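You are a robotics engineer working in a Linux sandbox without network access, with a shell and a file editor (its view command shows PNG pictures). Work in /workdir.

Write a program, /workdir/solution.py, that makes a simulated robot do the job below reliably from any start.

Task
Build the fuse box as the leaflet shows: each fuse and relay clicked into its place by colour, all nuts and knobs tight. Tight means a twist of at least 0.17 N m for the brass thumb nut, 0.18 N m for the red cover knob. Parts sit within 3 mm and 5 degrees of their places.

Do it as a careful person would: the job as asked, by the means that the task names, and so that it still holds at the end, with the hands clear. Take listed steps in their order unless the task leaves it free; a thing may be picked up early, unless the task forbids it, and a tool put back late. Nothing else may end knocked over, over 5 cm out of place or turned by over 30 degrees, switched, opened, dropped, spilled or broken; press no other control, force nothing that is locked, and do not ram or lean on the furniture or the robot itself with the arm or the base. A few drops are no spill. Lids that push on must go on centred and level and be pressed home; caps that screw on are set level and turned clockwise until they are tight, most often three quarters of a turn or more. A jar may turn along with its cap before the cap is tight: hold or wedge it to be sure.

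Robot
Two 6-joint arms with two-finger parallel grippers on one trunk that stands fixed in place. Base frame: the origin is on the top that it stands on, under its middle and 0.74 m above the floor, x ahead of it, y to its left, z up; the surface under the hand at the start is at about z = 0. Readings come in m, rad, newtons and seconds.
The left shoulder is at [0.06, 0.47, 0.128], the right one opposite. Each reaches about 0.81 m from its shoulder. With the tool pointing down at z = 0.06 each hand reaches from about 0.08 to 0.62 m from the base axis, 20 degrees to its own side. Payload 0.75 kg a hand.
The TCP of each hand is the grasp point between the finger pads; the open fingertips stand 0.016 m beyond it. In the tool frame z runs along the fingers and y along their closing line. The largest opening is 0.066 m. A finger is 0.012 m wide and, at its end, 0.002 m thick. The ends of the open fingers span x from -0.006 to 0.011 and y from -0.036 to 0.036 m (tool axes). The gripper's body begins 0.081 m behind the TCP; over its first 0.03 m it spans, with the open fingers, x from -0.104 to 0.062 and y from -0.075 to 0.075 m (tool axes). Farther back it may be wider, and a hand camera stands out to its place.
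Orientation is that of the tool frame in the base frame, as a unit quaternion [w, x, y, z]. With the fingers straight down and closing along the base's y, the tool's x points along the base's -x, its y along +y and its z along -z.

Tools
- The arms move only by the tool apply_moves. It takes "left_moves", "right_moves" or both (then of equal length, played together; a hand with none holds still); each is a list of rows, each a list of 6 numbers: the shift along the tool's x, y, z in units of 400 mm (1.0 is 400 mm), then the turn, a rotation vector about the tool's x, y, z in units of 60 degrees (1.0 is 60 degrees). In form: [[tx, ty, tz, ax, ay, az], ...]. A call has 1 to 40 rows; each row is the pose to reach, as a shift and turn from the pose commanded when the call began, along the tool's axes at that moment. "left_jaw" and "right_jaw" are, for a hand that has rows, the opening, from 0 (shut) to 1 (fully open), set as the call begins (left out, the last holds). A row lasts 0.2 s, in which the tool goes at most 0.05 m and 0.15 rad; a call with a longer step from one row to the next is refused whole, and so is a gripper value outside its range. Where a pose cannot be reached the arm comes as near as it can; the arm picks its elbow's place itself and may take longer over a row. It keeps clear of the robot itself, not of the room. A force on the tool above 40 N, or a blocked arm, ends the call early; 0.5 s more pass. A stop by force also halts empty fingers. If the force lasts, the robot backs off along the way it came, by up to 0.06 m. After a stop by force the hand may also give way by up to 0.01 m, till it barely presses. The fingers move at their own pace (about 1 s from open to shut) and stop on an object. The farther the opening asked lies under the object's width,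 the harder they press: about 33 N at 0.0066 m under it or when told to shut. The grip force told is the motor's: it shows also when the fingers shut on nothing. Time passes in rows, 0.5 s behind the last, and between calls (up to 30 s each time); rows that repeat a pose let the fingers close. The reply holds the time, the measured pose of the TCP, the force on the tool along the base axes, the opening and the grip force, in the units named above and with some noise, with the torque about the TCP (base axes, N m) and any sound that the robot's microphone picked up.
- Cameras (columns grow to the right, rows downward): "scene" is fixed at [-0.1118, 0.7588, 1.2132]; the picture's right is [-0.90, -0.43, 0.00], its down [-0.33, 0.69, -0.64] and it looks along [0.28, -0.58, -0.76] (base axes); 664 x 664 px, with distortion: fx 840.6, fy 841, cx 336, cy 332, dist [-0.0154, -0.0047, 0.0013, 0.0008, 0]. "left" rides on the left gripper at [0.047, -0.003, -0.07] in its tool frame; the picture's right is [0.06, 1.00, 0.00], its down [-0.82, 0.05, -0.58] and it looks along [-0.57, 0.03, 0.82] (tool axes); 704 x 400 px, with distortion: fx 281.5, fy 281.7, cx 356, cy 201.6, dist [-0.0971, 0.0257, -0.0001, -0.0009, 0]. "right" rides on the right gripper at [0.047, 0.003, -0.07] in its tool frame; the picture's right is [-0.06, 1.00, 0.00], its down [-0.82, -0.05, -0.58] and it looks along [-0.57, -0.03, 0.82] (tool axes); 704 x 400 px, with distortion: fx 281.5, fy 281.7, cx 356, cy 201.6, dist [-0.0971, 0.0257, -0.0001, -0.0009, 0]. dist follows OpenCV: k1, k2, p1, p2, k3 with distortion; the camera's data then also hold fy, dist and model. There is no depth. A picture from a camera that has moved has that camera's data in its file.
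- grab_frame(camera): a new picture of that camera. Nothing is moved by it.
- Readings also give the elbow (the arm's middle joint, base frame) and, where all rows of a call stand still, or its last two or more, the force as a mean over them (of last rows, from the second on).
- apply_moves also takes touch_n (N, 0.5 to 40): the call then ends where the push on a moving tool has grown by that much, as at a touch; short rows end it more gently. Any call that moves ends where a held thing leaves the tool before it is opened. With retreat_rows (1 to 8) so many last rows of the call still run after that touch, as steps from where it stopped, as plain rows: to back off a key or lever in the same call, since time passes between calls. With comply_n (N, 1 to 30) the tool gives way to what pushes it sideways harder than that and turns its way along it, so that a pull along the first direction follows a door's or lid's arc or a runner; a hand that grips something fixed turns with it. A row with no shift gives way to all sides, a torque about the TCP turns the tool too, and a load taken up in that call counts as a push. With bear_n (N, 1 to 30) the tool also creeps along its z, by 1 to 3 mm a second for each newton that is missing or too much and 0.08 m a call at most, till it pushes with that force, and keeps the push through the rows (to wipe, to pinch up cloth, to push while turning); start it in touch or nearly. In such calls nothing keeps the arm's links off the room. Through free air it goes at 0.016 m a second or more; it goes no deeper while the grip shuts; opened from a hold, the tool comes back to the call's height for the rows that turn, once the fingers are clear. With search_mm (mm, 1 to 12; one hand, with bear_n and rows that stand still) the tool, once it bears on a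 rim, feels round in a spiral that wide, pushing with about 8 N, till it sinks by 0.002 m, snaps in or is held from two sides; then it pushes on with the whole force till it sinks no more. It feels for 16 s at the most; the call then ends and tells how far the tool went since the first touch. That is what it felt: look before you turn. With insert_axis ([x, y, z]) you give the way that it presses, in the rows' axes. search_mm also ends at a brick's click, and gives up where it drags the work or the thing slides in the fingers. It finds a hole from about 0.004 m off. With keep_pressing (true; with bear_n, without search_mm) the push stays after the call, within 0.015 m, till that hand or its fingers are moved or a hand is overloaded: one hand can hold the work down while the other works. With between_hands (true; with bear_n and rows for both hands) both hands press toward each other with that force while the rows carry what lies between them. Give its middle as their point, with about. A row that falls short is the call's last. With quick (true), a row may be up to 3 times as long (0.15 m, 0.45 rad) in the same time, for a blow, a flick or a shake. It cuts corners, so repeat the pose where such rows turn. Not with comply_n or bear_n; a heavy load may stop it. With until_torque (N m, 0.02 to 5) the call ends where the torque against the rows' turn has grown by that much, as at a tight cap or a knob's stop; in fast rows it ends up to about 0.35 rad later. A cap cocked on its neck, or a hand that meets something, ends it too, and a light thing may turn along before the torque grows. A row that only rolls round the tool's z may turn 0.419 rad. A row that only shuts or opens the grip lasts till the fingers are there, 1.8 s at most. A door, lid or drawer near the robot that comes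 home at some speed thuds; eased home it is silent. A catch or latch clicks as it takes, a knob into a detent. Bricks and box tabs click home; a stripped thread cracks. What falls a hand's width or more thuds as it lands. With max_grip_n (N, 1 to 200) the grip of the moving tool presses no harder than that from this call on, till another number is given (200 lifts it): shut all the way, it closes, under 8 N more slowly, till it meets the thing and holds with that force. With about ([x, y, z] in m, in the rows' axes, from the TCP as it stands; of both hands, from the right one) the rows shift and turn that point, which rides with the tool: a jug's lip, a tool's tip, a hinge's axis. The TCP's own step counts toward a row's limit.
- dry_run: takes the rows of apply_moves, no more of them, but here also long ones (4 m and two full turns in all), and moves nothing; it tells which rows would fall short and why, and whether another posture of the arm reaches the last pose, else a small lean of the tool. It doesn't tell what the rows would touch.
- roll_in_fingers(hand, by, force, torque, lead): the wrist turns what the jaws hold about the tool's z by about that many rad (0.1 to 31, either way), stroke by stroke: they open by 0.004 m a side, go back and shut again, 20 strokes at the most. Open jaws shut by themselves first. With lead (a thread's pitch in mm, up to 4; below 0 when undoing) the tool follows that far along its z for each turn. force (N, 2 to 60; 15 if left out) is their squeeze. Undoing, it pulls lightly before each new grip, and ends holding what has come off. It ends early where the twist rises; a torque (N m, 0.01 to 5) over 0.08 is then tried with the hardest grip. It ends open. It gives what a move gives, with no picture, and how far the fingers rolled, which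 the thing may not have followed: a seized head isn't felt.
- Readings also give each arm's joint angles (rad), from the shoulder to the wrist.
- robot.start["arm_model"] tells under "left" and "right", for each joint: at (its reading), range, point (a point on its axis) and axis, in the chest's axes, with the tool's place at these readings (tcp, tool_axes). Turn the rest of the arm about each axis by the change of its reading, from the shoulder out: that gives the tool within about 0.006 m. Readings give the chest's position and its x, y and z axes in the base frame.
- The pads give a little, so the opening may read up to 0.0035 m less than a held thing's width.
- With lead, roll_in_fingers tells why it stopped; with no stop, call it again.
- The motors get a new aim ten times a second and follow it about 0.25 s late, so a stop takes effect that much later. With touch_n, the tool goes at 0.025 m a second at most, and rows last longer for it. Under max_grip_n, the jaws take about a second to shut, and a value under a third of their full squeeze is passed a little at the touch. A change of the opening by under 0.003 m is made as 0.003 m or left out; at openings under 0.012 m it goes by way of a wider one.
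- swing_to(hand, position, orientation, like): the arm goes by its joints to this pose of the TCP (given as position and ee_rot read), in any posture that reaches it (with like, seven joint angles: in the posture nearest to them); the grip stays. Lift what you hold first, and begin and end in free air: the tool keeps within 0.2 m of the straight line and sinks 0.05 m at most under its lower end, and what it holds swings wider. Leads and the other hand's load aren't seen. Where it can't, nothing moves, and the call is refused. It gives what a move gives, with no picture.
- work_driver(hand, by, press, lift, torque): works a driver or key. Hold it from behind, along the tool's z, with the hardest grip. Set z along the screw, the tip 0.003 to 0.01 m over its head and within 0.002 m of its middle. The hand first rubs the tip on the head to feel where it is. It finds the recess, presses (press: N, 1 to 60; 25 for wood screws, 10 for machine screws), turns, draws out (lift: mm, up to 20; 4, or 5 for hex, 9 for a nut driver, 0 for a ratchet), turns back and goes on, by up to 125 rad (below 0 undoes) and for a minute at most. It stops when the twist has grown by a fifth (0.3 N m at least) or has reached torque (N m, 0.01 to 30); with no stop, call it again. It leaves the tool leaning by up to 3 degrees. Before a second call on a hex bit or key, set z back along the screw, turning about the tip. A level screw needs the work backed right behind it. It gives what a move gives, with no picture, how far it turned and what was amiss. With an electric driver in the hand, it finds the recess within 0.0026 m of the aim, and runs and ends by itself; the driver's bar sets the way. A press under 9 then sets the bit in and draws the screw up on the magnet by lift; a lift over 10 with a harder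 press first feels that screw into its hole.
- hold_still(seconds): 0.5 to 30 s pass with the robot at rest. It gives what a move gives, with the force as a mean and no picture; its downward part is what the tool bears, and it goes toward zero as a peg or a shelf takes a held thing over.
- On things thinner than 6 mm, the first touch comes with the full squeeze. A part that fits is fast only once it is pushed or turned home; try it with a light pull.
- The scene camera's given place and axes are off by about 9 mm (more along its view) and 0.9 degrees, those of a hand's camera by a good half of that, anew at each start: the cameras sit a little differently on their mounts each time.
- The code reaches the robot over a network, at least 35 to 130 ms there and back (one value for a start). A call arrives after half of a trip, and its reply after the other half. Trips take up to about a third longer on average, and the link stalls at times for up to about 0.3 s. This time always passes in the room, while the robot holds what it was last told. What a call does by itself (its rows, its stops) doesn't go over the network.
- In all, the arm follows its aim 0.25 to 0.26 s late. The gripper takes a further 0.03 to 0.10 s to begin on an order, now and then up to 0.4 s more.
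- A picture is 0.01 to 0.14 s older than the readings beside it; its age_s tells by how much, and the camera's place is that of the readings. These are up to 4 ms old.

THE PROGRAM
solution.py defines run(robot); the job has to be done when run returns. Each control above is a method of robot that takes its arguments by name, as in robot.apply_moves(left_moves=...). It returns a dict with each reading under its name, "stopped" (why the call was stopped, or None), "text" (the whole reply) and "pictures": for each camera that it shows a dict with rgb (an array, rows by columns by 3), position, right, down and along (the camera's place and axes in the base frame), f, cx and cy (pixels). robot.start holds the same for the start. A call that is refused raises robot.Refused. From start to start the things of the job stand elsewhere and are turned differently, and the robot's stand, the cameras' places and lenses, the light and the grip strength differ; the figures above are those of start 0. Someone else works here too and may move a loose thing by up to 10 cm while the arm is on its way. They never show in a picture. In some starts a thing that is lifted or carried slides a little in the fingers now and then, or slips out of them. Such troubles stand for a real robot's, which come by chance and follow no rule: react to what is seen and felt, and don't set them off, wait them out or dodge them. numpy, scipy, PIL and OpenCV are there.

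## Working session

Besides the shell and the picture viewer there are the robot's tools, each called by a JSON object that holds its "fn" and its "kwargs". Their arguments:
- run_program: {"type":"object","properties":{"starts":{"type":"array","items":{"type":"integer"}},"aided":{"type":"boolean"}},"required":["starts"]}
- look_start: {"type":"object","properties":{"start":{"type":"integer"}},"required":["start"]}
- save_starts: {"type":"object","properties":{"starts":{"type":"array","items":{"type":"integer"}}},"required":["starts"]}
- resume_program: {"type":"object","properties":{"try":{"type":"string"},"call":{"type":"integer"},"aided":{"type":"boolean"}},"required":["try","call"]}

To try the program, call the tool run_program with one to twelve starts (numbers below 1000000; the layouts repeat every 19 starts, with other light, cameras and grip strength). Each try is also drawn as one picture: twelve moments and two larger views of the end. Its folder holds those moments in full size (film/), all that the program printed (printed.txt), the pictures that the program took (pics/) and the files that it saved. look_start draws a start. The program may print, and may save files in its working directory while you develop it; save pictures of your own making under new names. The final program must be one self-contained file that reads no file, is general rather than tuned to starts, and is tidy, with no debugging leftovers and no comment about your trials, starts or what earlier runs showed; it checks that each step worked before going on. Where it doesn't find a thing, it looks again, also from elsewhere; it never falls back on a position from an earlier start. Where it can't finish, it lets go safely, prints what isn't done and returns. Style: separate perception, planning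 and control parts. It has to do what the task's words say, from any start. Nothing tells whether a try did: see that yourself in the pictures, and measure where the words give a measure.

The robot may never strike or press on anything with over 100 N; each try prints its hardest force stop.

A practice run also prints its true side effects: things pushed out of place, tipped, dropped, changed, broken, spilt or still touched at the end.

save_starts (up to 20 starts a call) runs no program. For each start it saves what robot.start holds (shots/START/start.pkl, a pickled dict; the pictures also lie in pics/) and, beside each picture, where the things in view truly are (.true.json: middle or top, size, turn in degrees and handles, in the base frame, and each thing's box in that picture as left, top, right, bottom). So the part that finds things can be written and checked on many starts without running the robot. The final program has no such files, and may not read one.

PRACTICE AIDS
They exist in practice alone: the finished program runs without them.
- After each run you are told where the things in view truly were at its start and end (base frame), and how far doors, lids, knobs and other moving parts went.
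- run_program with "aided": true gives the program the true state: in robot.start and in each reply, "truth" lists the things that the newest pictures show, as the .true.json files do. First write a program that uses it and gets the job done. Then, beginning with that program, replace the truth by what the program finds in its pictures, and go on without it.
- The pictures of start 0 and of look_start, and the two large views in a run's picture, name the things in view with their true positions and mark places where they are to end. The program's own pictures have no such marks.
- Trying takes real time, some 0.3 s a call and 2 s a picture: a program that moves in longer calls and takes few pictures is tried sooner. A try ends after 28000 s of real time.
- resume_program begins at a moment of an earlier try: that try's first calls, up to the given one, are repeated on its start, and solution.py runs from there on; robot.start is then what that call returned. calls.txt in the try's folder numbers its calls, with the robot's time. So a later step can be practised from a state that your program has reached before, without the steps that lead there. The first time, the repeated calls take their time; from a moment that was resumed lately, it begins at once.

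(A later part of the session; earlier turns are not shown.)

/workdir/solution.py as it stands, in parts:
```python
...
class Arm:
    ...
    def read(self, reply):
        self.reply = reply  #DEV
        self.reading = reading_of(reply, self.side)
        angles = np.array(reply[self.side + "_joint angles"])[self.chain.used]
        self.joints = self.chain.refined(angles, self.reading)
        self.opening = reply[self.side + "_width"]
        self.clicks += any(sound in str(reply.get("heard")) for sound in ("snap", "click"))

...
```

```bash
cd /workdir; cat src/a_geometry.py; sed -n 31,358p src/c_vision.py; cat dev/build.sh
```

```text
"""Builds the fuse box: main fuse, washers, nuts, relays, blade fuses, cover and knobs.

The file has these parts: geometry, the kit's dimensions, perception, the arm's model,
control, planning and the job. Poses are 4 x 4 matrices; lengths are in metres.
"""
from contextlib import suppress
from copy import copy
from dataclasses import dataclass, field, replace
from functools import partial
from itertools import combinations, product
from typing import Callable

import cv2
import numpy as np
from scipy.ndimage import gaussian_filter1d, maximum_filter1d
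from scipy.optimize import least_squares, linear_sum_assignment
from scipy.spatial.transform import Rotation

# ======================================================================================
# Geometry
# ======================================================================================

MM = 0.001
DEG = np.pi / 180
X, Y, Z = np.eye(3)


def frame(position=(0, 0, 0), axes=None):
    pose = np.eye(4)
    pose[:3, 3] = position
    if axes is not None:
        pose[:3, :3] = axes
    return pose


def twist(vector):
    """The pose with this shift and rotation vector."""
    return frame(vector[:3], cv2.Rodrigues(np.array(vector[3:], float))[0])


def untwist(pose):
    return np.r_[pose[:3, 3], Rotation.from_matrix(pose[:3, :3]).as_rotvec()]


def shift(x=0.0, y=0.0, z=0.0):
    return frame((x, y, z))


def turn(axis, angle):
    return twist(np.r_[0, 0, 0, axis * angle])


def level(x, y, z=0.0, yaw=0.0):
    return shift(x, y, z) @ turn(Z, yaw)


def inverse(pose):
    return frame(-pose[:3, :3].T @ pose[:3, 3], pose[:3, :3].T)


def carry(pose, points):
    return np.asarray(points) @ pose[:3, :3].T + pose[:3, 3]


def origin(pose):
    return pose[:3, 3]


def yaw_of(pose):
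    return np.arctan2(pose[1, 0] - pose[0, 1], pose[0, 0] + pose[1, 1])


def tilt_of(pose):
    return np.arccos(min(1.0, abs(pose[2, 2])))


def is_upright(pose, within):
    return pose[2, 2] > np.cos(within)


def levelled(pose, z=None):
    return level(pose[0, 3], pose[1, 3], pose[2, 3] if z is None else z, yaw_of(pose))


def gap(start, goal):
    """Shift and rotation vector from one pose to another, along the base's axes."""
    rotation = Rotation.from_matrix(goal[:3, :3] @ start[:3, :3].T)
    return np.r_[origin(goal) - origin(start), rotation.as_rotvec()]


def between(start, goal, share):
    step = twist(gap(start, goal) * share)
    return frame(origin(start) + origin(step), step[:3, :3] @ start[:3, :3])


def apart(first, second):
    """Distance of two poses as seen from above."""
    return float(np.hypot(*(origin(first) - origin(second))[:2]))


def unit(vectors):
    return vectors / (np.linalg.norm(vectors, axis=-1, keepdims=True) + 1e-12)


def wrapped(angle, period=2 * np.pi):
    return (angle + period / 2) % period - period / 2


def hand_pose(position, heading=0.0, lean=0.0):
    """Fingers down, camera facing along the heading; leaning makes it face further down."""
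    return level(*position, heading) @ turn(Y, np.pi + lean)


def heading_of(hand):
    return np.arctan2(-hand[0, 1], hand[1, 1])


def lean_of(hand):
    return np.arctan2(hand[2, 0], -hand[2, 2])


def alike(pose, yaw):
    """Of a thing's two poses half a turn apart, the one that is nearer to this yaw."""
    return pose @ turn(Z, np.pi * (abs(wrapped(yaw_of(pose) - yaw)) > np.pi / 2))


def spokes(count):
    angles = np.arange(count) * 2 * np.pi / count
    return np.column_stack([np.cos(angles), np.sin(angles), np.zeros(count)])


@dataclass
class Solid:
    """A box or a cylinder that stands on its frame."""
    pose: np.ndarray
    size: np.ndarray
    round: bool = False

    def moved(self, pose):
        return Solid(pose @ self.pose, self.size, self.round)

    def from_middle(self, points):
        return carry(inverse(self.pose), points) - self.size * Z / 2

    def distance(self, points):
        local = abs(self.from_middle(points))
        if self.round:
            local[:, 0], local[:, 1] = np.hypot(local[:, 0], local[:, 1]), 0
        beyond = local - self.size / 2
        return np.linalg.norm(np.maximum(beyond, 0), axis=1) + np.minimum(beyond.max(1), 0)

    def hides(self, points, eye):
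        start = self.from_middle(points)
        way = self.from_middle(eye) - start + 1e-9
        enter, leave = np.sort([(side * self.size / 2 - start) / way for side in (-1, 1)], 0)
        return np.maximum(enter.max(1), 0.01) < np.minimum(leave.min(1), 1)

    def points(self):
        if self.round:
            local = np.vstack([spokes(12) * self.size / 2 + Z * z for z in (0, self.size[2])])
        else:
            steps = [np.linspace(-side / 2, side / 2, int(side / 0.015) + 2) for side in self.size]
            local = np.array(list(product(*steps))) + self.size * Z / 2
        return carry(self.pose, local)


def clearance(points, solids):
    return min(float(solid.distance(points).min()) for solid in solids)



    def project(self, pose, points):
        return self.pixels(carry(inverse(self.pose) @ pose, points))

    def ray(self, pixel):
        flat = cv2.undistortPoints(np.reshape((pixel - self.centre) / self.focal, (1, 1, 2)),
                                   np.eye(3), self.distortion).ravel()
        return unit(self.pose[:3, :3] @ np.r_[flat, 1])

    def shows(self, pixels):
        return sample(self.clear, pixels, cv2.BORDER_CONSTANT) > 0.99

    def hide(self, pose, outline, margin=7):
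        """Marks what lies behind a closed outline as hidden."""
        outline = np.asarray(outline)
        dense = np.linspace(outline, np.roll(outline, -1, 0), 12, axis=1).reshape(-1, 3)
        polygon = [np.round(self.project(pose, dense)).astype(np.int32)]
        cv2.fillPoly(self.clear, polygon, 0)
        cv2.polylines(self.clear, polygon, True, 0, margin)

    def hide_glare(self):
        glare = cv2.erode((self.rgb.min(-1) > 200).astype(np.uint8), np.ones((13, 13)))
        self.clear[cv2.dilate(glare, np.ones((21, 21))) > 0] = 0

    def colours(self, pose, points):
        """Colours of those of the points that are in sight."""
        pixels = self.project(pose, points)
        return sample(self.rgb, pixels)[self.shows(pixels)]

    def plan(self, image, middle, span, cell):
        """The image laid on the level plane through middle, and the plane's points."""
        steps = np.arange(-span, span + cell / 2, cell)
        points = np.stack(np.meshgrid(steps, steps, [0.0]), -1)[:, :, 0] + middle
        pixels = self.project(np.eye(4), points)
        return sample(image, pixels), self.shows(pixels), points


def sample(image, pixels, border=cv2.BORDER_REPLICATE):
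    grid = np.asarray(pixels, np.float32).reshape(len(pixels), -1, 2)
    values = cv2.remap(image, grid, None, cv2.INTER_LINEAR, borderMode=border)
    return values.reshape(pixels.shape[:-1] + image.shape[2:])


def brightness(rgb):
    return rgb.mean(-1)


def chroma(rgb):
    """Colour as a complex number: its angle is the hue, its size the saturation."""
    red, green, blue = np.moveaxis(rgb, -1, 0)
    return (red - (green + blue) / 2 + 0.866j * (green - blue)) / (rgb.max(-1) + 12)


def ramp(value, low, high):
    return np.clip((value - low) / (high - low), 0, 1).astype(np.float32)


def tinted(hue, width, weak=0.12, strong=0.3):
    """A measure from 0 to 1 of how well colours match a hue (degrees)."""
    def likeness(rgb):
        colour = chroma(rgb) * np.exp(-1j * hue * DEG)
        return ramp(abs(colour), weak, strong) * ramp(abs(np.angle(colour)) / DEG, 2 * width, width)
    return likeness


def greyness(rgb):
    return ramp(abs(chroma(rgb)), 0.25, 0.1)


def redness(rgb):
    return rgb[..., 0] - rgb[..., 1:].mean(-1)


def across(values, pixels):
    """The profiles so many pixels further in and further out."""
    steps = round(pixels / PROFILE_STEP)
    return np.roll(values, steps, 1), np.roll(values, -steps, 1)


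def any_step(profiles):
    inner, outer = across(profiles, 1)
    return np.linalg.norm(inner - outer, axis=-1) / 14


def bright_inside(profiles):
    inner, outer = across(brightness(profiles), 1)
    return (inner - outer) / 8


def dark_inside(profiles):
    return -bright_inside(profiles)


def colour_inside(likeness):
    def strength(profiles):
        inner, outer = across(likeness(profiles), 2.5)
        return any_step(profiles) * ramp(inner - outer, -0.15, 0.45) * ramp(inner, 0, 0.3)
    return strength


def line_of(measure, half_width, contrast):
    def strength(profiles):
        values = measure(profiles)
        inner, outer = across(values, half_width)
        is_line = ramp(values - np.maximum(inner, outer), -contrast / 4, contrast / 4)
        return (values - (inner + outer) / 2) * is_line / contrast
    return strength


@dataclass
class Edge:
    """Points along an edge of a model. Strength rates profiles; 1 is a faint edge."""
    points: np.ndarray
    along: np.ndarray
    outward: np.ndarray
    strength: Callable
    noise: float = 1.0  # px

    def moved(self, pose):
        axes = pose[:3, :3].T
        return Edge(carry(pose, self.points), self.along @ axes, self.outward @ axes,
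                    self.strength, self.noise)

    def only(self, keep):
        return Edge(self.points[keep], self.along[keep], self.outward[keep],
                    self.strength, self.noise)

    def unhidden(self, solids, eye):
        hidden = np.zeros(len(self.points), bool)
        for solid in solids:
            hidden |= solid.hides(self.points, eye)
        return self.only(~hidden)


def joined(edges):
    stacks = [np.vstack([getattr(edge, name) for edge in edges])
              for name in ("points", "along", "outward")]
    return Edge(*stacks, edges[0].strength, edges[0].noise)


def polygon(corners, spacing, strength, noise=1.0):
    points, along = [], []
    for start, end in zip(corners, np.roll(corners, -1, 0)):
        count = int(np.linalg.norm(end - start) / spacing)
        for share in np.linspace(0, 1, count + 2)[1:-1]:
            points.append(start + share * (end - start))
            along.append(unit(end - start))
    points, along = np.reshape(points, (-1, 3)), np.reshape(along, (-1, 3))
    return Edge(points, along, unit(points - np.mean(corners, 0)), strength, noise)


def rectangle(x, y, z, width, depth):
    return np.array([[x + a * width / 2, y + b * depth / 2, z]
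                     for a, b in ((-1, -1), (1, -1), (1, 1), (-1, 1))])


def circle(middle, radius, strength, noise=1.0, count=28):
    outward = spokes(count)
    return Edge(middle + radius * outward, np.cross(Z, outward), outward, strength, noise)


def flanks(eye, place, radius, low, high, strength, noise):
    """The two sides of an upright cylinder."""
    outward = np.repeat([[1], [-1]], 5, 0) * unit(np.cross(Z, np.r_[place[:2] - eye[:2], 0]))
    heights = np.tile(np.linspace(low, high, 7)[1:-1], 2)[:, None]
    return Edge(np.r_[place[:2], 0] + radius * outward + heights * Z, np.tile(Z, (10, 1)),
                outward, strength, noise)


def hull_from(eye, vertices):
    """The vertices on the outline of a convex body, in order."""
    ahead = unit(vertices.mean(0) - eye)
    sideways = np.linalg.svd(ahead[None])[2][1:]
    rays = vertices - eye
    flat = (rays @ sideways.T) / (rays @ ahead)[:, None]
    return vertices[cv2.convexHull(flat.astype(np.float32), returnPoints=False).ravel()]


def bevelled_box(size, foot=0.0, bevel=1.1 * MM):
    half = size / 2
    return np.array([(foot + half[2]) * Z + np.array(signs) * (half - bevel * (1 - axis))
                     for signs in product((-1, 1), repeat=3) for axis in np.eye(3)])


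class Profiles:
    """Edge strengths along the normals of a model's edges, as the pictures show them."""

    def __init__(self, views, model, pose, reach):
        self.offsets = np.arange(-reach, reach + 0.01, PROFILE_STEP)
        border = 10
        wide = np.arange(-border, len(self.offsets) + border) * PROFILE_STEP - reach
        strengths, slopes, noises, shown = [], [], [], []
        nudged = [pose @ twist(step) for step in np.eye(6) * 1e-5]
        edges = [(view, edge) for view in views
                 for edge in model(origin(inverse(pose) @ view.pose)) if len(edge.points)]
        for view, edge in edges:
            pixels = view.project(pose, edge.points)
            along = unit(view.project(pose, edge.points + 1e-4 * edge.along) - pixels)
            outward = view.project(pose, edge.points + 1e-4 * edge.outward) - pixels
            normal = along[:, ::-1] * [-1, 1]
            normal *= np.where((normal * outward).sum(1) < 0, -1, 1)[:, None]
            line = pixels[:, None] + wide[:, None] * normal[:, None]
            colours = np.mean([sample(view.rgb, line + side * along[:, None])
                               for side in (-1.3, 0, 1.3)], 0)
            strengths.append((edge.strength(colours) * view.shows(line))[:, border:-border])
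            slopes.append(np.column_stack(
                [((view.project(other, edge.points) - pixels) * normal).sum(1) / 1e-5
                 for other in nudged]))
            noises.append(np.full(len(pixels), edge.noise))
            shown.append(view.shows(pixels))
        self.shown = np.concatenate(shown)
        self.strengths = np.maximum(np.vstack(strengths), 0)[self.shown]
        self.slopes = np.vstack(slopes)[self.shown]
        self.noises = np.concatenate(noises)[self.shown]

    def peaks(self):
        """How far out each edge point truly lies (px), and how sure that is (0 to 1)."""
        nearness = np.exp(-0.7 * (self.offsets / self.offsets[-1]) ** 2)
        best = (np.sqrt(self.strengths) * nearness)[:, 1:-1].argmax(1) + 1
        rows = np.arange(len(best))
        for _ in range(2):
            uphill = np.argmax([self.strengths[rows, best + side] for side in (-1, 0, 1)], 0)
            best = np.clip(best + uphill - 1, 1, len(self.offsets) - 2)
        before, peak, after = (self.strengths[rows, best + side] for side in (-1, 0, 1))
        fraction = np.clip((after - before) / (2 * (2 * peak - before - after) + 1e-9), -1, 1)
        sure = ramp(peak, 0.5, 1.5) * (peak >= np.maximum(before, after))
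        return self.offsets[best] + PROFILE_STEP * fraction, sure

    def best_guess(self, spread):
        """The change of pose within the spread that puts most points on an edge."""
        random = np.random.default_rng(0)
        votes = self.strengths / (self.strengths + 2) / self.noises[:, None]
        rows = np.arange(len(votes))
        leaders = np.zeros((1, 6))
        for scale, count in ((1.2, 2500), (0.35, 60), (0.12, 40)):
            blur = max(1.0, 0.2 * scale * self.offsets[-1])
            soft = gaussian_filter1d(maximum_filter1d(votes, int(blur) | 1), blur)
            soft[:, [0, -1]] = 0
            jitter = random.normal(size=(count, len(leaders), 6)) * spread * scale
            guesses = np.vstack([leaders, (leaders + jitter).reshape(-1, 6)])
            places = (guesses @ self.slopes.T - self.offsets[0]) / PROFILE_STEP + 0.5
            scores = soft[rows, np.clip(places, 0, votes.shape[1] - 1).astype(int)].sum(1)
            scores *= 1 - 0.004 * ((guesses / spread) ** 2).sum(1)
            leaders = guesses[np.argsort(-scores)[:25]]
        return leaders[0]


@dataclass
class Fit:
    pose: np.ndarray
    matched: float = 0.0  # number of edge points that lie on an edge
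    share: float = 0.0  # their share of the points in sight
    covariance: np.ndarray = None

    @property
    def score(self):
        return self.matched * self.share


def spread_of(flat, height, tilt, yaw):
    """How far a pose may be off, from millimetres and degrees."""
    return np.array([flat * MM, flat * MM, height * MM, tilt * DEG, tilt * DEG, yaw * DEG])


def fit_model(views, model, guess, spread):
    """Moves a model from the guess onto the pictures' edges; model(eye) gives its edges."""
    pose = guess
    found = Profiles(views, model, pose, 2)
    for scale in (1, 0.3):
        if len(found.slopes) < 8:
            return Fit(guess)
        reach = 3 * np.percentile(np.linalg.norm(found.slopes * spread * scale, axis=1), 80)
        if reach > 3:
            found = Profiles(views, model, pose, min(round(reach) + 1, 60))
            pose = pose @ twist(found.best_guess(spread * scale))
    return refine(views, model, pose, guess, spread)


def refine(views, model, pose, guess, spread):
    """Sharpens a pose that is nearly right, weighing the edges against the guess."""
    for reach in (4, 3, 2):
        found = Profiles(views, model, pose, reach)
        if len(found.slopes) < 8:
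            return Fit(guess)
        offsets, sure = found.peaks()
        drift, step = untwist(inverse(guess) @ pose), np.zeros(6)
        for _ in range(6):
            misses = offsets - found.slopes @ step
            weights = sure / found.noises ** 2 / (1 + (misses / (0.3 * reach)) ** 2) ** 2
            information = found.slopes.T @ (found.slopes * weights[:, None]) + np.diag(spread ** -2)
            step = np.linalg.solve(
                information, found.slopes.T @ (weights * offsets) - drift / spread ** 2)
        pose = pose @ twist(step)
    matched = float((sure * (abs(misses) < 0.5 + 0.6 * found.noises)).sum())
    return Fit(pose, matched, matched / len(sure), np.linalg.inv(information))


def best_fit(views, model, guesses, spread):
    return max((fit_model(views, model, guess, spread) for guess in guesses),
               key=lambda fit: fit.score, default=Fit(np.eye(4)))


def propose(view, image, patches, middle, span, yaws, scales=(1.0,), cell=1.5 * MM, count=4):
    """Level poses near middle where a pattern of (corners, weight) patches suits the image."""
    plan, shown, points = view.plan(image, middle, span, cell)
    size = int(max(np.linalg.norm(corners[:, :2], axis=1).max() for corners, _ in patches)
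               * max(scales) / cell) + 12
    around = cv2.GaussianBlur(plan * shown, (0, 0), 5) / (
        cv2.GaussianBlur(shown.astype(np.float32), (0, 0), 5) + 1e-3)
    plan = np.pad((plan - around) * shown, size)
    eye, proposals = origin(view.pose), []
    for yaw, scale in product(yaws, scales):
        pattern = np.zeros((2 * size + 1,) * 2, np.float32)
        for corners, weight in patches:
            layer = np.zeros((6 * size + 3,) * 2, np.float32)
            flat = 3 * (carry(turn(Z, yaw), corners)[:, :2] * scale / cell + size) + 1
            cv2.fillPoly(layer, [np.round(flat).astype(np.int32)], weight)
            pattern += cv2.resize(layer, pattern.shape, interpolation=cv2.INTER_AREA)
        pattern = cv2.GaussianBlur(pattern, (0, 0), 1.0)
        match = cv2.matchTemplate(plan, pattern / np.linalg.norm(pattern), cv2.TM_CCORR)
        for _ in range(count if len(yaws) == 1 else 1):
            _, score, _, (column, row) = cv2.minMaxLoc(match)
            cv2.circle(match, (column, row), 6, -1e9, -1)
            place = eye + (points[row, column] - eye) / scale
            proposals.append((score, level(*place, yaw)))
    return [pose for _, pose in sorted(proposals, key=lambda item: -item[0])[:count]]


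#!/bin/sh
# build.sh [script]: with a script, a practice build; without, the final file
cd /workdir
if [ -n "$1" ]; then cat src/*.py dev/hooks.py "$@" > solution.py
else cat src/*.py | grep -v '#DEV' > solution.py; fi
python3 -m py_compile solution.py
```

```bash
cd /workdir; cat > dev/lint.py <<'E'
import ast,re,builtins,collections,symtable,sys
src=open('/workdir/solution.py').read(); T=ast.parse(src)
words=collections.Counter([n.id for n in ast.walk(T) if isinstance(n,ast.Name) and isinstance(n.ctx,ast.Load)]+[n.attr for n in ast.walk(T) if isinstance(n,ast.Attribute) and isinstance(n.ctx,ast.Load)])
top=symtable.symtable(src,'s','exec'); G={s.get_name() for s in top.get_symbols() if s.is_assigned() or s.is_imported() or s.is_namespace()}
print('unused globals',[g for g in G if not words[g]])
print('unused methods',[n.name for n in ast.walk(T) if isinstance(n,ast.FunctionDef) and not words[n.name] and n.name[0]!='_'])
print('unused attrs',{n.attr for n in ast.walk(T) if isinstance(n,ast.Attribute) and isinstance(n.ctx,ast.Store) and not words[n.attr]})
def walk(t):
    for s in t.get_symbols():
        if s.is_global() and s.is_referenced() and s.get_name() not in G and not hasattr(builtins,s.get_name()): print('UNDEFINED',t.get_name(),s.get_name())
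        if t.get_type()=='function' and s.is_local() and s.get_name() in G: print('shadow',t.get_name(),s.get_name())
    for c in t.get_children(): walk(c)
walk(top)
for f in ast.walk(T):
    if isinstance(f,ast.FunctionDef):
        L={n.id for n in ast.walk(f) if isinstance(n,ast.Name) and isinstance(n.ctx,ast.Load)}
        S={n.id for n in ast.walk(f) if isinstance(n,ast.Name) and isinstance(n.ctx,ast.Store)}|{a.arg for a in f.args.args}
        if S-L-{'_','self'}: print('unused local',f.name,S-L-{'_','self'})
n=[len(l) for l in src.split('\n')]; print('lines',len(n),{k:sum(x>k for x in n) for k in (100,105,110,115,120)})
print('no doc',[f.name for f in ast.walk(T) if isinstance(f,(ast.FunctionDef,ast.ClassDef)) and not ast.get_docstring(f) and f.end_lineno-f.lineno>6])
E
dev/build.sh; python3 dev/lint.py
```

```text
unused globals ['run']
unused methods ['run']
unused attrs set()
shadow hides side
shadow points side
shadow genexpr size
shadow gripper_points side
shadow leaflet colour
shadow hide polygon
shadow tinted hue
shadow likeness colour
shadow bevelled_box size
shadow __init__ side
shadow peaks side
shadow genexpr side
shadow propose size
shadow finger_edges side
shadow hide_fingers side
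shadow slab_edges size
shadow socket_marks size
shadow propose_box mark
shadow pin_edges size
shadow model index
shadow propose_plate size
shadow margin side
shadow sort_by_colour index
shadow propose_parts index
shadow fits_any_way_up side
shadow __init__ index
shadow reading_of side
shadow __init__ side
shadow send index
shadow track index
shadow move index
shadow roll index
shadow side_grips across
shadow side_grips side
shadow hang_ups side
shadow find_landmark size
shadow find_camera index
shadow seek side
shadow circle_round side
shadow survey leaflet
unused local box_model {'eye'}
unused local cover_edges {'kind'}
lines 2650 {100: 103, 105: 52, 110: 26, 115: 8, 120: 2}
no doc ['solids_of', 'polygon', 'Fit', 'finger_edges', 'hide_fingers', 'fallen_block_edges', 'strap_edges', 'nut_edges', 'Part', 'run', '__init__', '__init__', 'model', '__init__', '__init__', 'send', 'leads_on', 'grasp', 'find_camera', 'record', 'survey_right', 'survey_left', 'complete', 'perform', 'take_aim', 'mount']
```

```bash
cd /workdir; ls; ls src dev exp; wc -l src/*.py; cat dev/build.sh; cat dev/ed.py
```

```text
__pycache__
dev
exp
pics
runs
shots
solution.py
src
start0
tmp
dev:
ba.py
ba1.py
base0.py
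bl.py
box1.py
build.sh
cal1.py
cp.sh
d1.py
d2.py
d3.py
d4.py
d5.py
d6.py
dry.py
dry2.py
dry3.py
dry4.py
ed.py
fing.py
hb.py
held.py
hooks.py
jumps.py
k1.py
k10.py
k11.py
k12.py
k13.py
k14.py
k15.py
k2.py
k3.py
k4.py
k5.py
k6.py
k7.py
k8.py
k9.py
kin.py
l2.sh
l3.sh
lg.sh
lib.py
lint.py
m1.py
m2.py
m3.py
mock.py
mock2.py
mont.py
mv.py
n2.py
n3.py
n4.py
nu.py
p1.py
p10.py
p11.py
p12.py
p13.py
p14.py
p15.py
p16.py
p17.py
p2.py
p3.py
p4.py
p5.py
p6.py
p7.py
p8.py
p9.py
pk.py
sag.py
sc.py
t1.py
t10.py
t2.py
t3.py
t4.py
t5.py
t6.py
t7.py
t8.py
t9.py
v.py
vis0.py
vv.py

exp:
drop1.py
drop2.py
dry.py
e1.py
e2.py
e3.py
e4.py
e5.py
e6.py
full.py
r1.py

src:
a_geometry.py
b_kit.py
c_vision.py
d_models.py
e_arm.py
f_control.py
g_planning.py
g_zhands.py
h_survey.py
i_job.py
   170 src/a_geometry.py
   166 src/b_kit.py
   358 src/c_vision.py
   413 src/d_models.py
   153 src/e_arm.py
   221 src/f_control.py
   467 src/g_planning.py
   140 src/g_zhands.py
   296 src/h_survey.py
   313 src/i_job.py
  2697 total
#!/bin/sh
# build.sh [script]: with a script, a practice build; without, the final file
cd /workdir
if [ -n "$1" ]; then cat src/*.py dev/hooks.py "$@" > solution.py
else cat src/*.py | grep -v '#DEV' > solution.py; fi
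python3 -m py_compile solution.py
def sub(path, old, new, count=1):
    import glob
    path = glob.glob('/workdir/src/' + path + '*')[0] if '/' not in path else '/workdir/' + path
    s = open(path).read(); assert old in s, (path, old); open(path, 'w').write(s.replace(old, new, count))

def swap(prefix, start, end, new):
    import glob
    path = glob.glob('/workdir/src/' + prefix + '*')[0]
    s = open(path).read(); a = s.index(start); b = s.index(end, a + 1) if end else len(s)
    open(path, 'w').write(s[:a] + new + s[b:])
```

```bash
cd /workdir; cat src/a_geometry.py src/b_kit.py
```

```text
"""Builds the fuse box: main fuse, washers, nuts, relays, blade fuses, cover and knobs.

The file has these parts: geometry, the kit's dimensions, perception, the arm's model,
control, planning and the job. Poses are 4 x 4 matrices; lengths are in metres.
"""
from contextlib import suppress
from copy import copy
from dataclasses import dataclass, field, replace
from functools import partial
from itertools import combinations, product
from typing import Callable

import cv2
import numpy as np
from scipy.ndimage import gaussian_filter1d, maximum_filter1d
from scipy.optimize import least_squares, linear_sum_assignment
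from scipy.spatial.transform import Rotation

# ======================================================================================
# Geometry
# ======================================================================================

MM = 0.001
DEG = np.pi / 180
X, Y, Z = np.eye(3)


def frame(position=(0, 0, 0), axes=None):
    pose = np.eye(4)
    pose[:3, 3] = position
    if axes is not None:
        pose[:3, :3] = axes
    return pose


def twist(vector):
    """The pose with this shift and rotation vector."""
    return frame(vector[:3], cv2.Rodrigues(np.array(vector[3:], float))[0])


def untwist(pose):
    return np.r_[pose[:3, 3], Rotation.from_matrix(pose[:3, :3]).as_rotvec()]


def shift(x=0.0, y=0.0, z=0.0):
    return frame((x, y, z))


def turn(axis, angle):
    return twist(np.r_[0, 0, 0, axis * angle])


def level(x, y, z=0.0, yaw=0.0):
    return shift(x, y, z) @ turn(Z, yaw)


def inverse(pose):
    return frame(-pose[:3, :3].T @ pose[:3, 3], pose[:3, :3].T)


def carry(pose, points):
    return np.asarray(points) @ pose[:3, :3].T + pose[:3, 3]


def origin(pose):
    return pose[:3, 3]


def yaw_of(pose):
    return np.arctan2(pose[1, 0] - pose[0, 1], pose[0, 0] + pose[1, 1])


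def tilt_of(pose):
    return np.arccos(min(1.0, abs(pose[2, 2])))


def is_upright(pose, within):
    return pose[2, 2] > np.cos(within)


def levelled(pose, z=None):
    return level(pose[0, 3], pose[1, 3], pose[2, 3] if z is None else z, yaw_of(pose))


def gap(start, goal):
    """Shift and rotation vector from one pose to another, along the base's axes."""
    rotation = Rotation.from_matrix(goal[:3, :3] @ start[:3, :3].T)
    return np.r_[origin(goal) - origin(start), rotation.as_rotvec()]


def between(start, goal, share):
    step = twist(gap(start, goal) * share)
    return frame(origin(start) + origin(step), step[:3, :3] @ start[:3, :3])


def apart(first, second):
    """Distance of two poses as seen from above."""
    return float(np.hypot(*(origin(first) - origin(second))[:2]))


def unit(vectors):
    return vectors / (np.linalg.norm(vectors, axis=-1, keepdims=True) + 1e-12)


def wrapped(angle, period=2 * np.pi):
    return (angle + period / 2) % period - period / 2


def hand_pose(position, heading=0.0, lean=0.0):
    """Fingers down, camera facing along the heading; leaning makes it face further down."""
    return level(*position, heading) @ turn(Y, np.pi + lean)


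def heading_of(hand):
    return np.arctan2(-hand[0, 1], hand[1, 1])


def lean_of(hand):
    return np.arctan2(hand[2, 0], -hand[2, 2])


def alike(pose, yaw):
    """Of a thing's two poses half a turn apart, the one that is nearer to this yaw."""
    return pose @ turn(Z, np.pi * (abs(wrapped(yaw_of(pose) - yaw)) > np.pi / 2))


def spokes(count):
    angles = np.arange(count) * 2 * np.pi / count
    return np.column_stack([np.cos(angles), np.sin(angles), np.zeros(count)])


@dataclass
class Solid:
    """A box or a cylinder that stands on its frame."""
    pose: np.ndarray
    size: np.ndarray
    round: bool = False

    def moved(self, pose):
        return Solid(pose @ self.pose, self.size, self.round)

    def from_middle(self, points):
        return carry(inverse(self.pose), points) - self.size * Z / 2

    def distance(self, points):
        local = abs(self.from_middle(points))
        if self.round:
            local[:, 0], local[:, 1] = np.hypot(local[:, 0], local[:, 1]), 0
        beyond = local - self.size / 2
        return np.linalg.norm(np.maximum(beyond, 0), axis=1) + np.minimum(beyond.max(1), 0)

    def hides(self, points, eye):
        start = self.from_middle(points)
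        way = self.from_middle(eye) - start + 1e-9
        enter, leave = np.sort([(side * self.size / 2 - start) / way for side in (-1, 1)], 0)
        return np.maximum(enter.max(1), 0.01) < np.minimum(leave.min(1), 1)

    def points(self):
        if self.round:
            local = np.vstack([spokes(12) * self.size / 2 + Z * z for z in (0, self.size[2])])
        else:
            steps = [np.linspace(-side / 2, side / 2, int(side / 0.015) + 2) for side in self.size]
            local = np.array(list(product(*steps))) + self.size * Z / 2
        return carry(self.pose, local)


def clearance(points, solids):
    return min(float(solid.distance(points).min()) for solid in solids)


# ======================================================================================
# The kit, the leaflet and the gripper
# ======================================================================================


def mm(*lengths):
    return np.array(lengths) * MM


@dataclass(eq=False)
class Kind:
    """A sort of part. Its frame lies in the middle of its body's underside; y is the gripped way."""
    name: str
    shape: str
    size: np.ndarray  # of the body
    grip_depth: float  # of the fingertips under the top
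    hue: tuple = None  # and how far it strays, in degrees; None for white and grey
    bore: float = 0.0
    pitch: float = 0.0  # of the thread
    thread: float = 0.0  # the height over the seat at which the thread takes
    bevel: float = 0.0
    span: float = 0.0  # from the middle to each of two holes
    hub: float = 0.0  # the width of a nut's narrower foot
    base: float = 0.0  # the height of a black plate under the coloured body
    blades: tuple = ()  # x, y and width of each

    @property
    def height(self):
        return self.size[2]

    @property
    def middle(self):
        return self.height / 2 * Z

    @property
    def round(self):
        return self.shape in ("nut", "washer")


FUSES = {colour: Kind(colour + " fuse", "block", mm(9, 29, 22), 11 * MM, hue, bevel=0.55 * MM,
                      blades=mm((0, -8, 8), (0, 8, 8)))
         for colour, hue in (("red", (0, 11)), ("orange", (26, 11)),
                             ("yellow", (53, 12)), ("green", (136, 25)))}
RELAYS = {colour: Kind(colour + " relay", "block", mm(22, 28, 26), 13 * MM, hue, bevel=1.25 * MM,
                       base=2.7 * MM, blades=mm(*product((-6, 6), (-6.7, 6.7), [6.5])))
          for colour, hue in (("blue", (222, 8)), ("grey", None), ("white", None))}
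MAIN_FUSE = Kind("main fuse", "strap", mm(24, 19, 16), 12 * MM, (277, 22), 9.2 * MM,
                 bevel=1.4 * MM, span=25.4 * MM)
WASHER = Kind("washer", "washer", mm(19, 19, 2.4), 2.4 * MM, None, 9 * MM)
NUT = Kind("brass nut", "nut", mm(22, 22, 14), 6 * MM, (48, 13), 8.3 * MM,
           pitch=1.25 * MM, thread=7.4 * MM, hub=16 * MM)
KNOB = Kind("red knob", "nut", mm(25, 25, 14), 9 * MM, (0, 13), 6.3 * MM,
            pitch=1.0 * MM, thread=6 * MM, hub=14 * MM)
COVER = Kind("cover", "cover", mm(60, 14, 53), 11 * MM, None, 8 * MM,  # sized as its handle
             bevel=1.1 * MM, span=110 * MM)

BLADES = 11 * MM  # stand out under a fuse or relay
HUB = 4 * MM  # the height of the foot of a nut or knob
STRAP_SIZE, STRAP_FOOT = mm(70, 17, 1.6), 5 * MM  # the main fuse's copper strap
LID_SIZE, HANDLE_SIZE, GASKET_SIZE = mm(248, 116, 35), mm(60, 14, 18), mm(245.5, 113.3, 2)

# The box's frame lies on the table under its middle: x towards the studs, y towards the cable.
BOX_SIZE = mm(248, 116, 30)
BOX_TOP = BOX_SIZE[2]
FUSE_SOCKETS = [mm(-77 + 15 * index, -24.4) for index in range(8)]
RELAY_SOCKETS = [mm(-72.5 + 32 * index, 25.6) for index in range(4)]
FUSE_MARK, RELAY_MARK = mm(11.22, 31.25), mm(24.25, 30.25)
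STUDS, STUD_SIZE = [mm(71, -25.4), mm(71, 25.4)], mm(8, 8, 55)
POSTS, POST_SIZE, PILLAR_SIZE = [mm(-110, 0), mm(110, 0)], mm(6, 6, 79), mm(10, 10, 62)

# The rack and the tray lie with their x to the robot's right.
RACK_SIZE = mm(250, 139.5, 16)
FUSE_SLOTS = [mm(-98 + 28 * index, -35, 16) for index in range(8)]
RELAY_SLOTS = [mm(-87 + 58 * index, 35, 16) for index in range(4)]
TRAY_SIZE = mm(259.5, 84, 6)
PEGS = [mm(45, -22, 15), mm(45, 22, 15)]  # their shoulders carry the washers
PEG_SIZE = mm(12, 12, 20)

FIXTURES = {
    "box": [Solid(shift(), BOX_SIZE), Solid(shift(*mm(-20, 92)), mm(46, 68, 34)),
            *(Solid(shift(*stud), STUD_SIZE, True) for stud in STUDS),
            *(Solid(shift(*post), size, True) for post in POSTS for size in (POST_SIZE, PILLAR_SIZE))],
    "rack": [Solid(shift(), RACK_SIZE)],
    "tray": [Solid(shift(), TRAY_SIZE), *(Solid(shift(*peg[:2]), PEG_SIZE, True) for peg in PEGS)]}
POLE = Solid(shift(), mm(60, 60, 900), True)
TRUNK = [POLE, Solid(shift(), mm(110, 110, 80), True)]
PEDESTALS = [Solid(shift(*mm(60, side * 470)), size, True)
             for side in (-1, 1) for size in (mm(230, 230, 20), mm(130, 130, 90))]
FOOT_ZONE = 133 * MM  # the robot keeps each hand so far from the middle of its pedestal

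# The leaflet's frame lies in the middle of its lower edge, with x away from the reader.
LEAFLET_FACE, LEAFLET_WIDTH = turn(Y, 28 * DEG), 425 * MM
LEAFLET = Solid(LEAFLET_FACE @ shift(0.1), np.array([0.2, LEAFLET_WIDTH + 0.03, 0.33]))
FAR_SIDE = Solid(shift(0.45, -0.2) @ LEAFLET.pose, mm(200, 600, 330))  # shunned till the leaflet is seen

# A finger's outline in the tool's frame; y counts from its pad.
FINGER_BACK = mm([17.45, 21.45, -29], [8.43, 1.97, 16])
FINGER_END = mm([8.14, -0.09, 16], [-1.28, -0.14, 16])
FINGER_FRONT = mm([-1.28, -0.14, 16], [-23.68, 6.13, -45])
FINGERTIP = mm(3, 0, 16)
PINCH = mm(3, 0, 12)  # about which a loosely held part turns
ROLL_TIP = mm(0.7, 0, 16)  # nuts are held there, next to the axis that the wrist rolls about
WIDEST = 66 * MM


def solids_of(kind, pose):
    if kind is COVER:
        return [Solid(pose, LID_SIZE), Solid(pose @ shift(z=LID_SIZE[2]), HANDLE_SIZE)]
    solids = [Solid(pose, kind.size, kind.round)]
    if kind is MAIN_FUSE:
        solids.append(Solid(pose @ shift(z=STRAP_FOOT), STRAP_SIZE))
    if kind.shape == "block":
        solids.append(Solid(pose @ shift(z=-BLADES), np.r_[kind.size[:2] - 7 * MM, BLADES]))
    return solids


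def points_of(kind, pose):
    return np.vstack([solid.points() for solid in solids_of(kind, pose)])


def gripper_points(opening):
    """Points on the gripper's outside, in the tool's frame."""
    fingers = [(x, side * (opening / MM / 2 + y), 16 - rise)
               for rise in (0, 6, 14, 24, 36, 50, 70) for side in (-1, 1)
               for x in np.linspace(-5 - 0.3 * rise, 10 + 0.17 * rise, 3 + rise // 14)
               for y in (0, 2 + 0.43 * rise)]
    rail = product((-35, 0, 35), np.linspace(-75, 75, 8), [-81])
    housing = [(x, y, z) for x, z in ((-60, -95), (-82, -95), (-104, -95), (-122, -125))
               for y in (-25, 0, 25)]
    camera = product((38, 50, 64), (-15, 0, 15), [-60])
    return mm(*fingers, *rail, *housing, *camera)


@dataclass(eq=False)
class Step:
    """One part's way into the box, in the box's frame."""
    kind: Kind
    number: int
    seat: np.ndarray
    entry: float  # the height over the seat at which the part meets its slots, stud or post
    facings: tuple  # the hand's possible headings in degrees, best first

    def __str__(self):
        return f"part {self.number} ({self.kind.name})"


def leaflet():
    """The steps in the leaflet's order; relays and fuses go along the box's x."""
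    relays = [RELAYS[colour] for colour in ("grey", "blue", "blue", "white")]
    fuses = [FUSES[colour] for colour in
             ("red", "yellow", "green", "orange", "yellow", "red", "orange", "green")]
    rows = [(MAIN_FUSE, np.mean(STUDS, 0), 32.6, 17.4, (90, -90)),
            *((WASHER, stud, 39.2, 15.8, (90, -90)) for stud in STUDS),
            *((NUT, stud, 41.6, 13.4, (180, 90)) for stud in STUDS),
            *((kind, socket, 24.5, 11, (180,))
              for kind, socket in zip(relays + fuses, RELAY_SOCKETS + FUSE_SOCKETS)),
            (COVER, (0, 0), 30, 17, (0, 180)),
            (KNOB, POSTS[0], 65, 14, (0, 45, 80)),
            (KNOB, POSTS[1], 65, 14, (180, 135, 100))]
    return [Step(kind, number, np.r_[place, height * MM], entry * MM, facings)
            for number, (kind, place, height, entry, facings) in enumerate(rows, 1)]


STEPS = leaflet()
```

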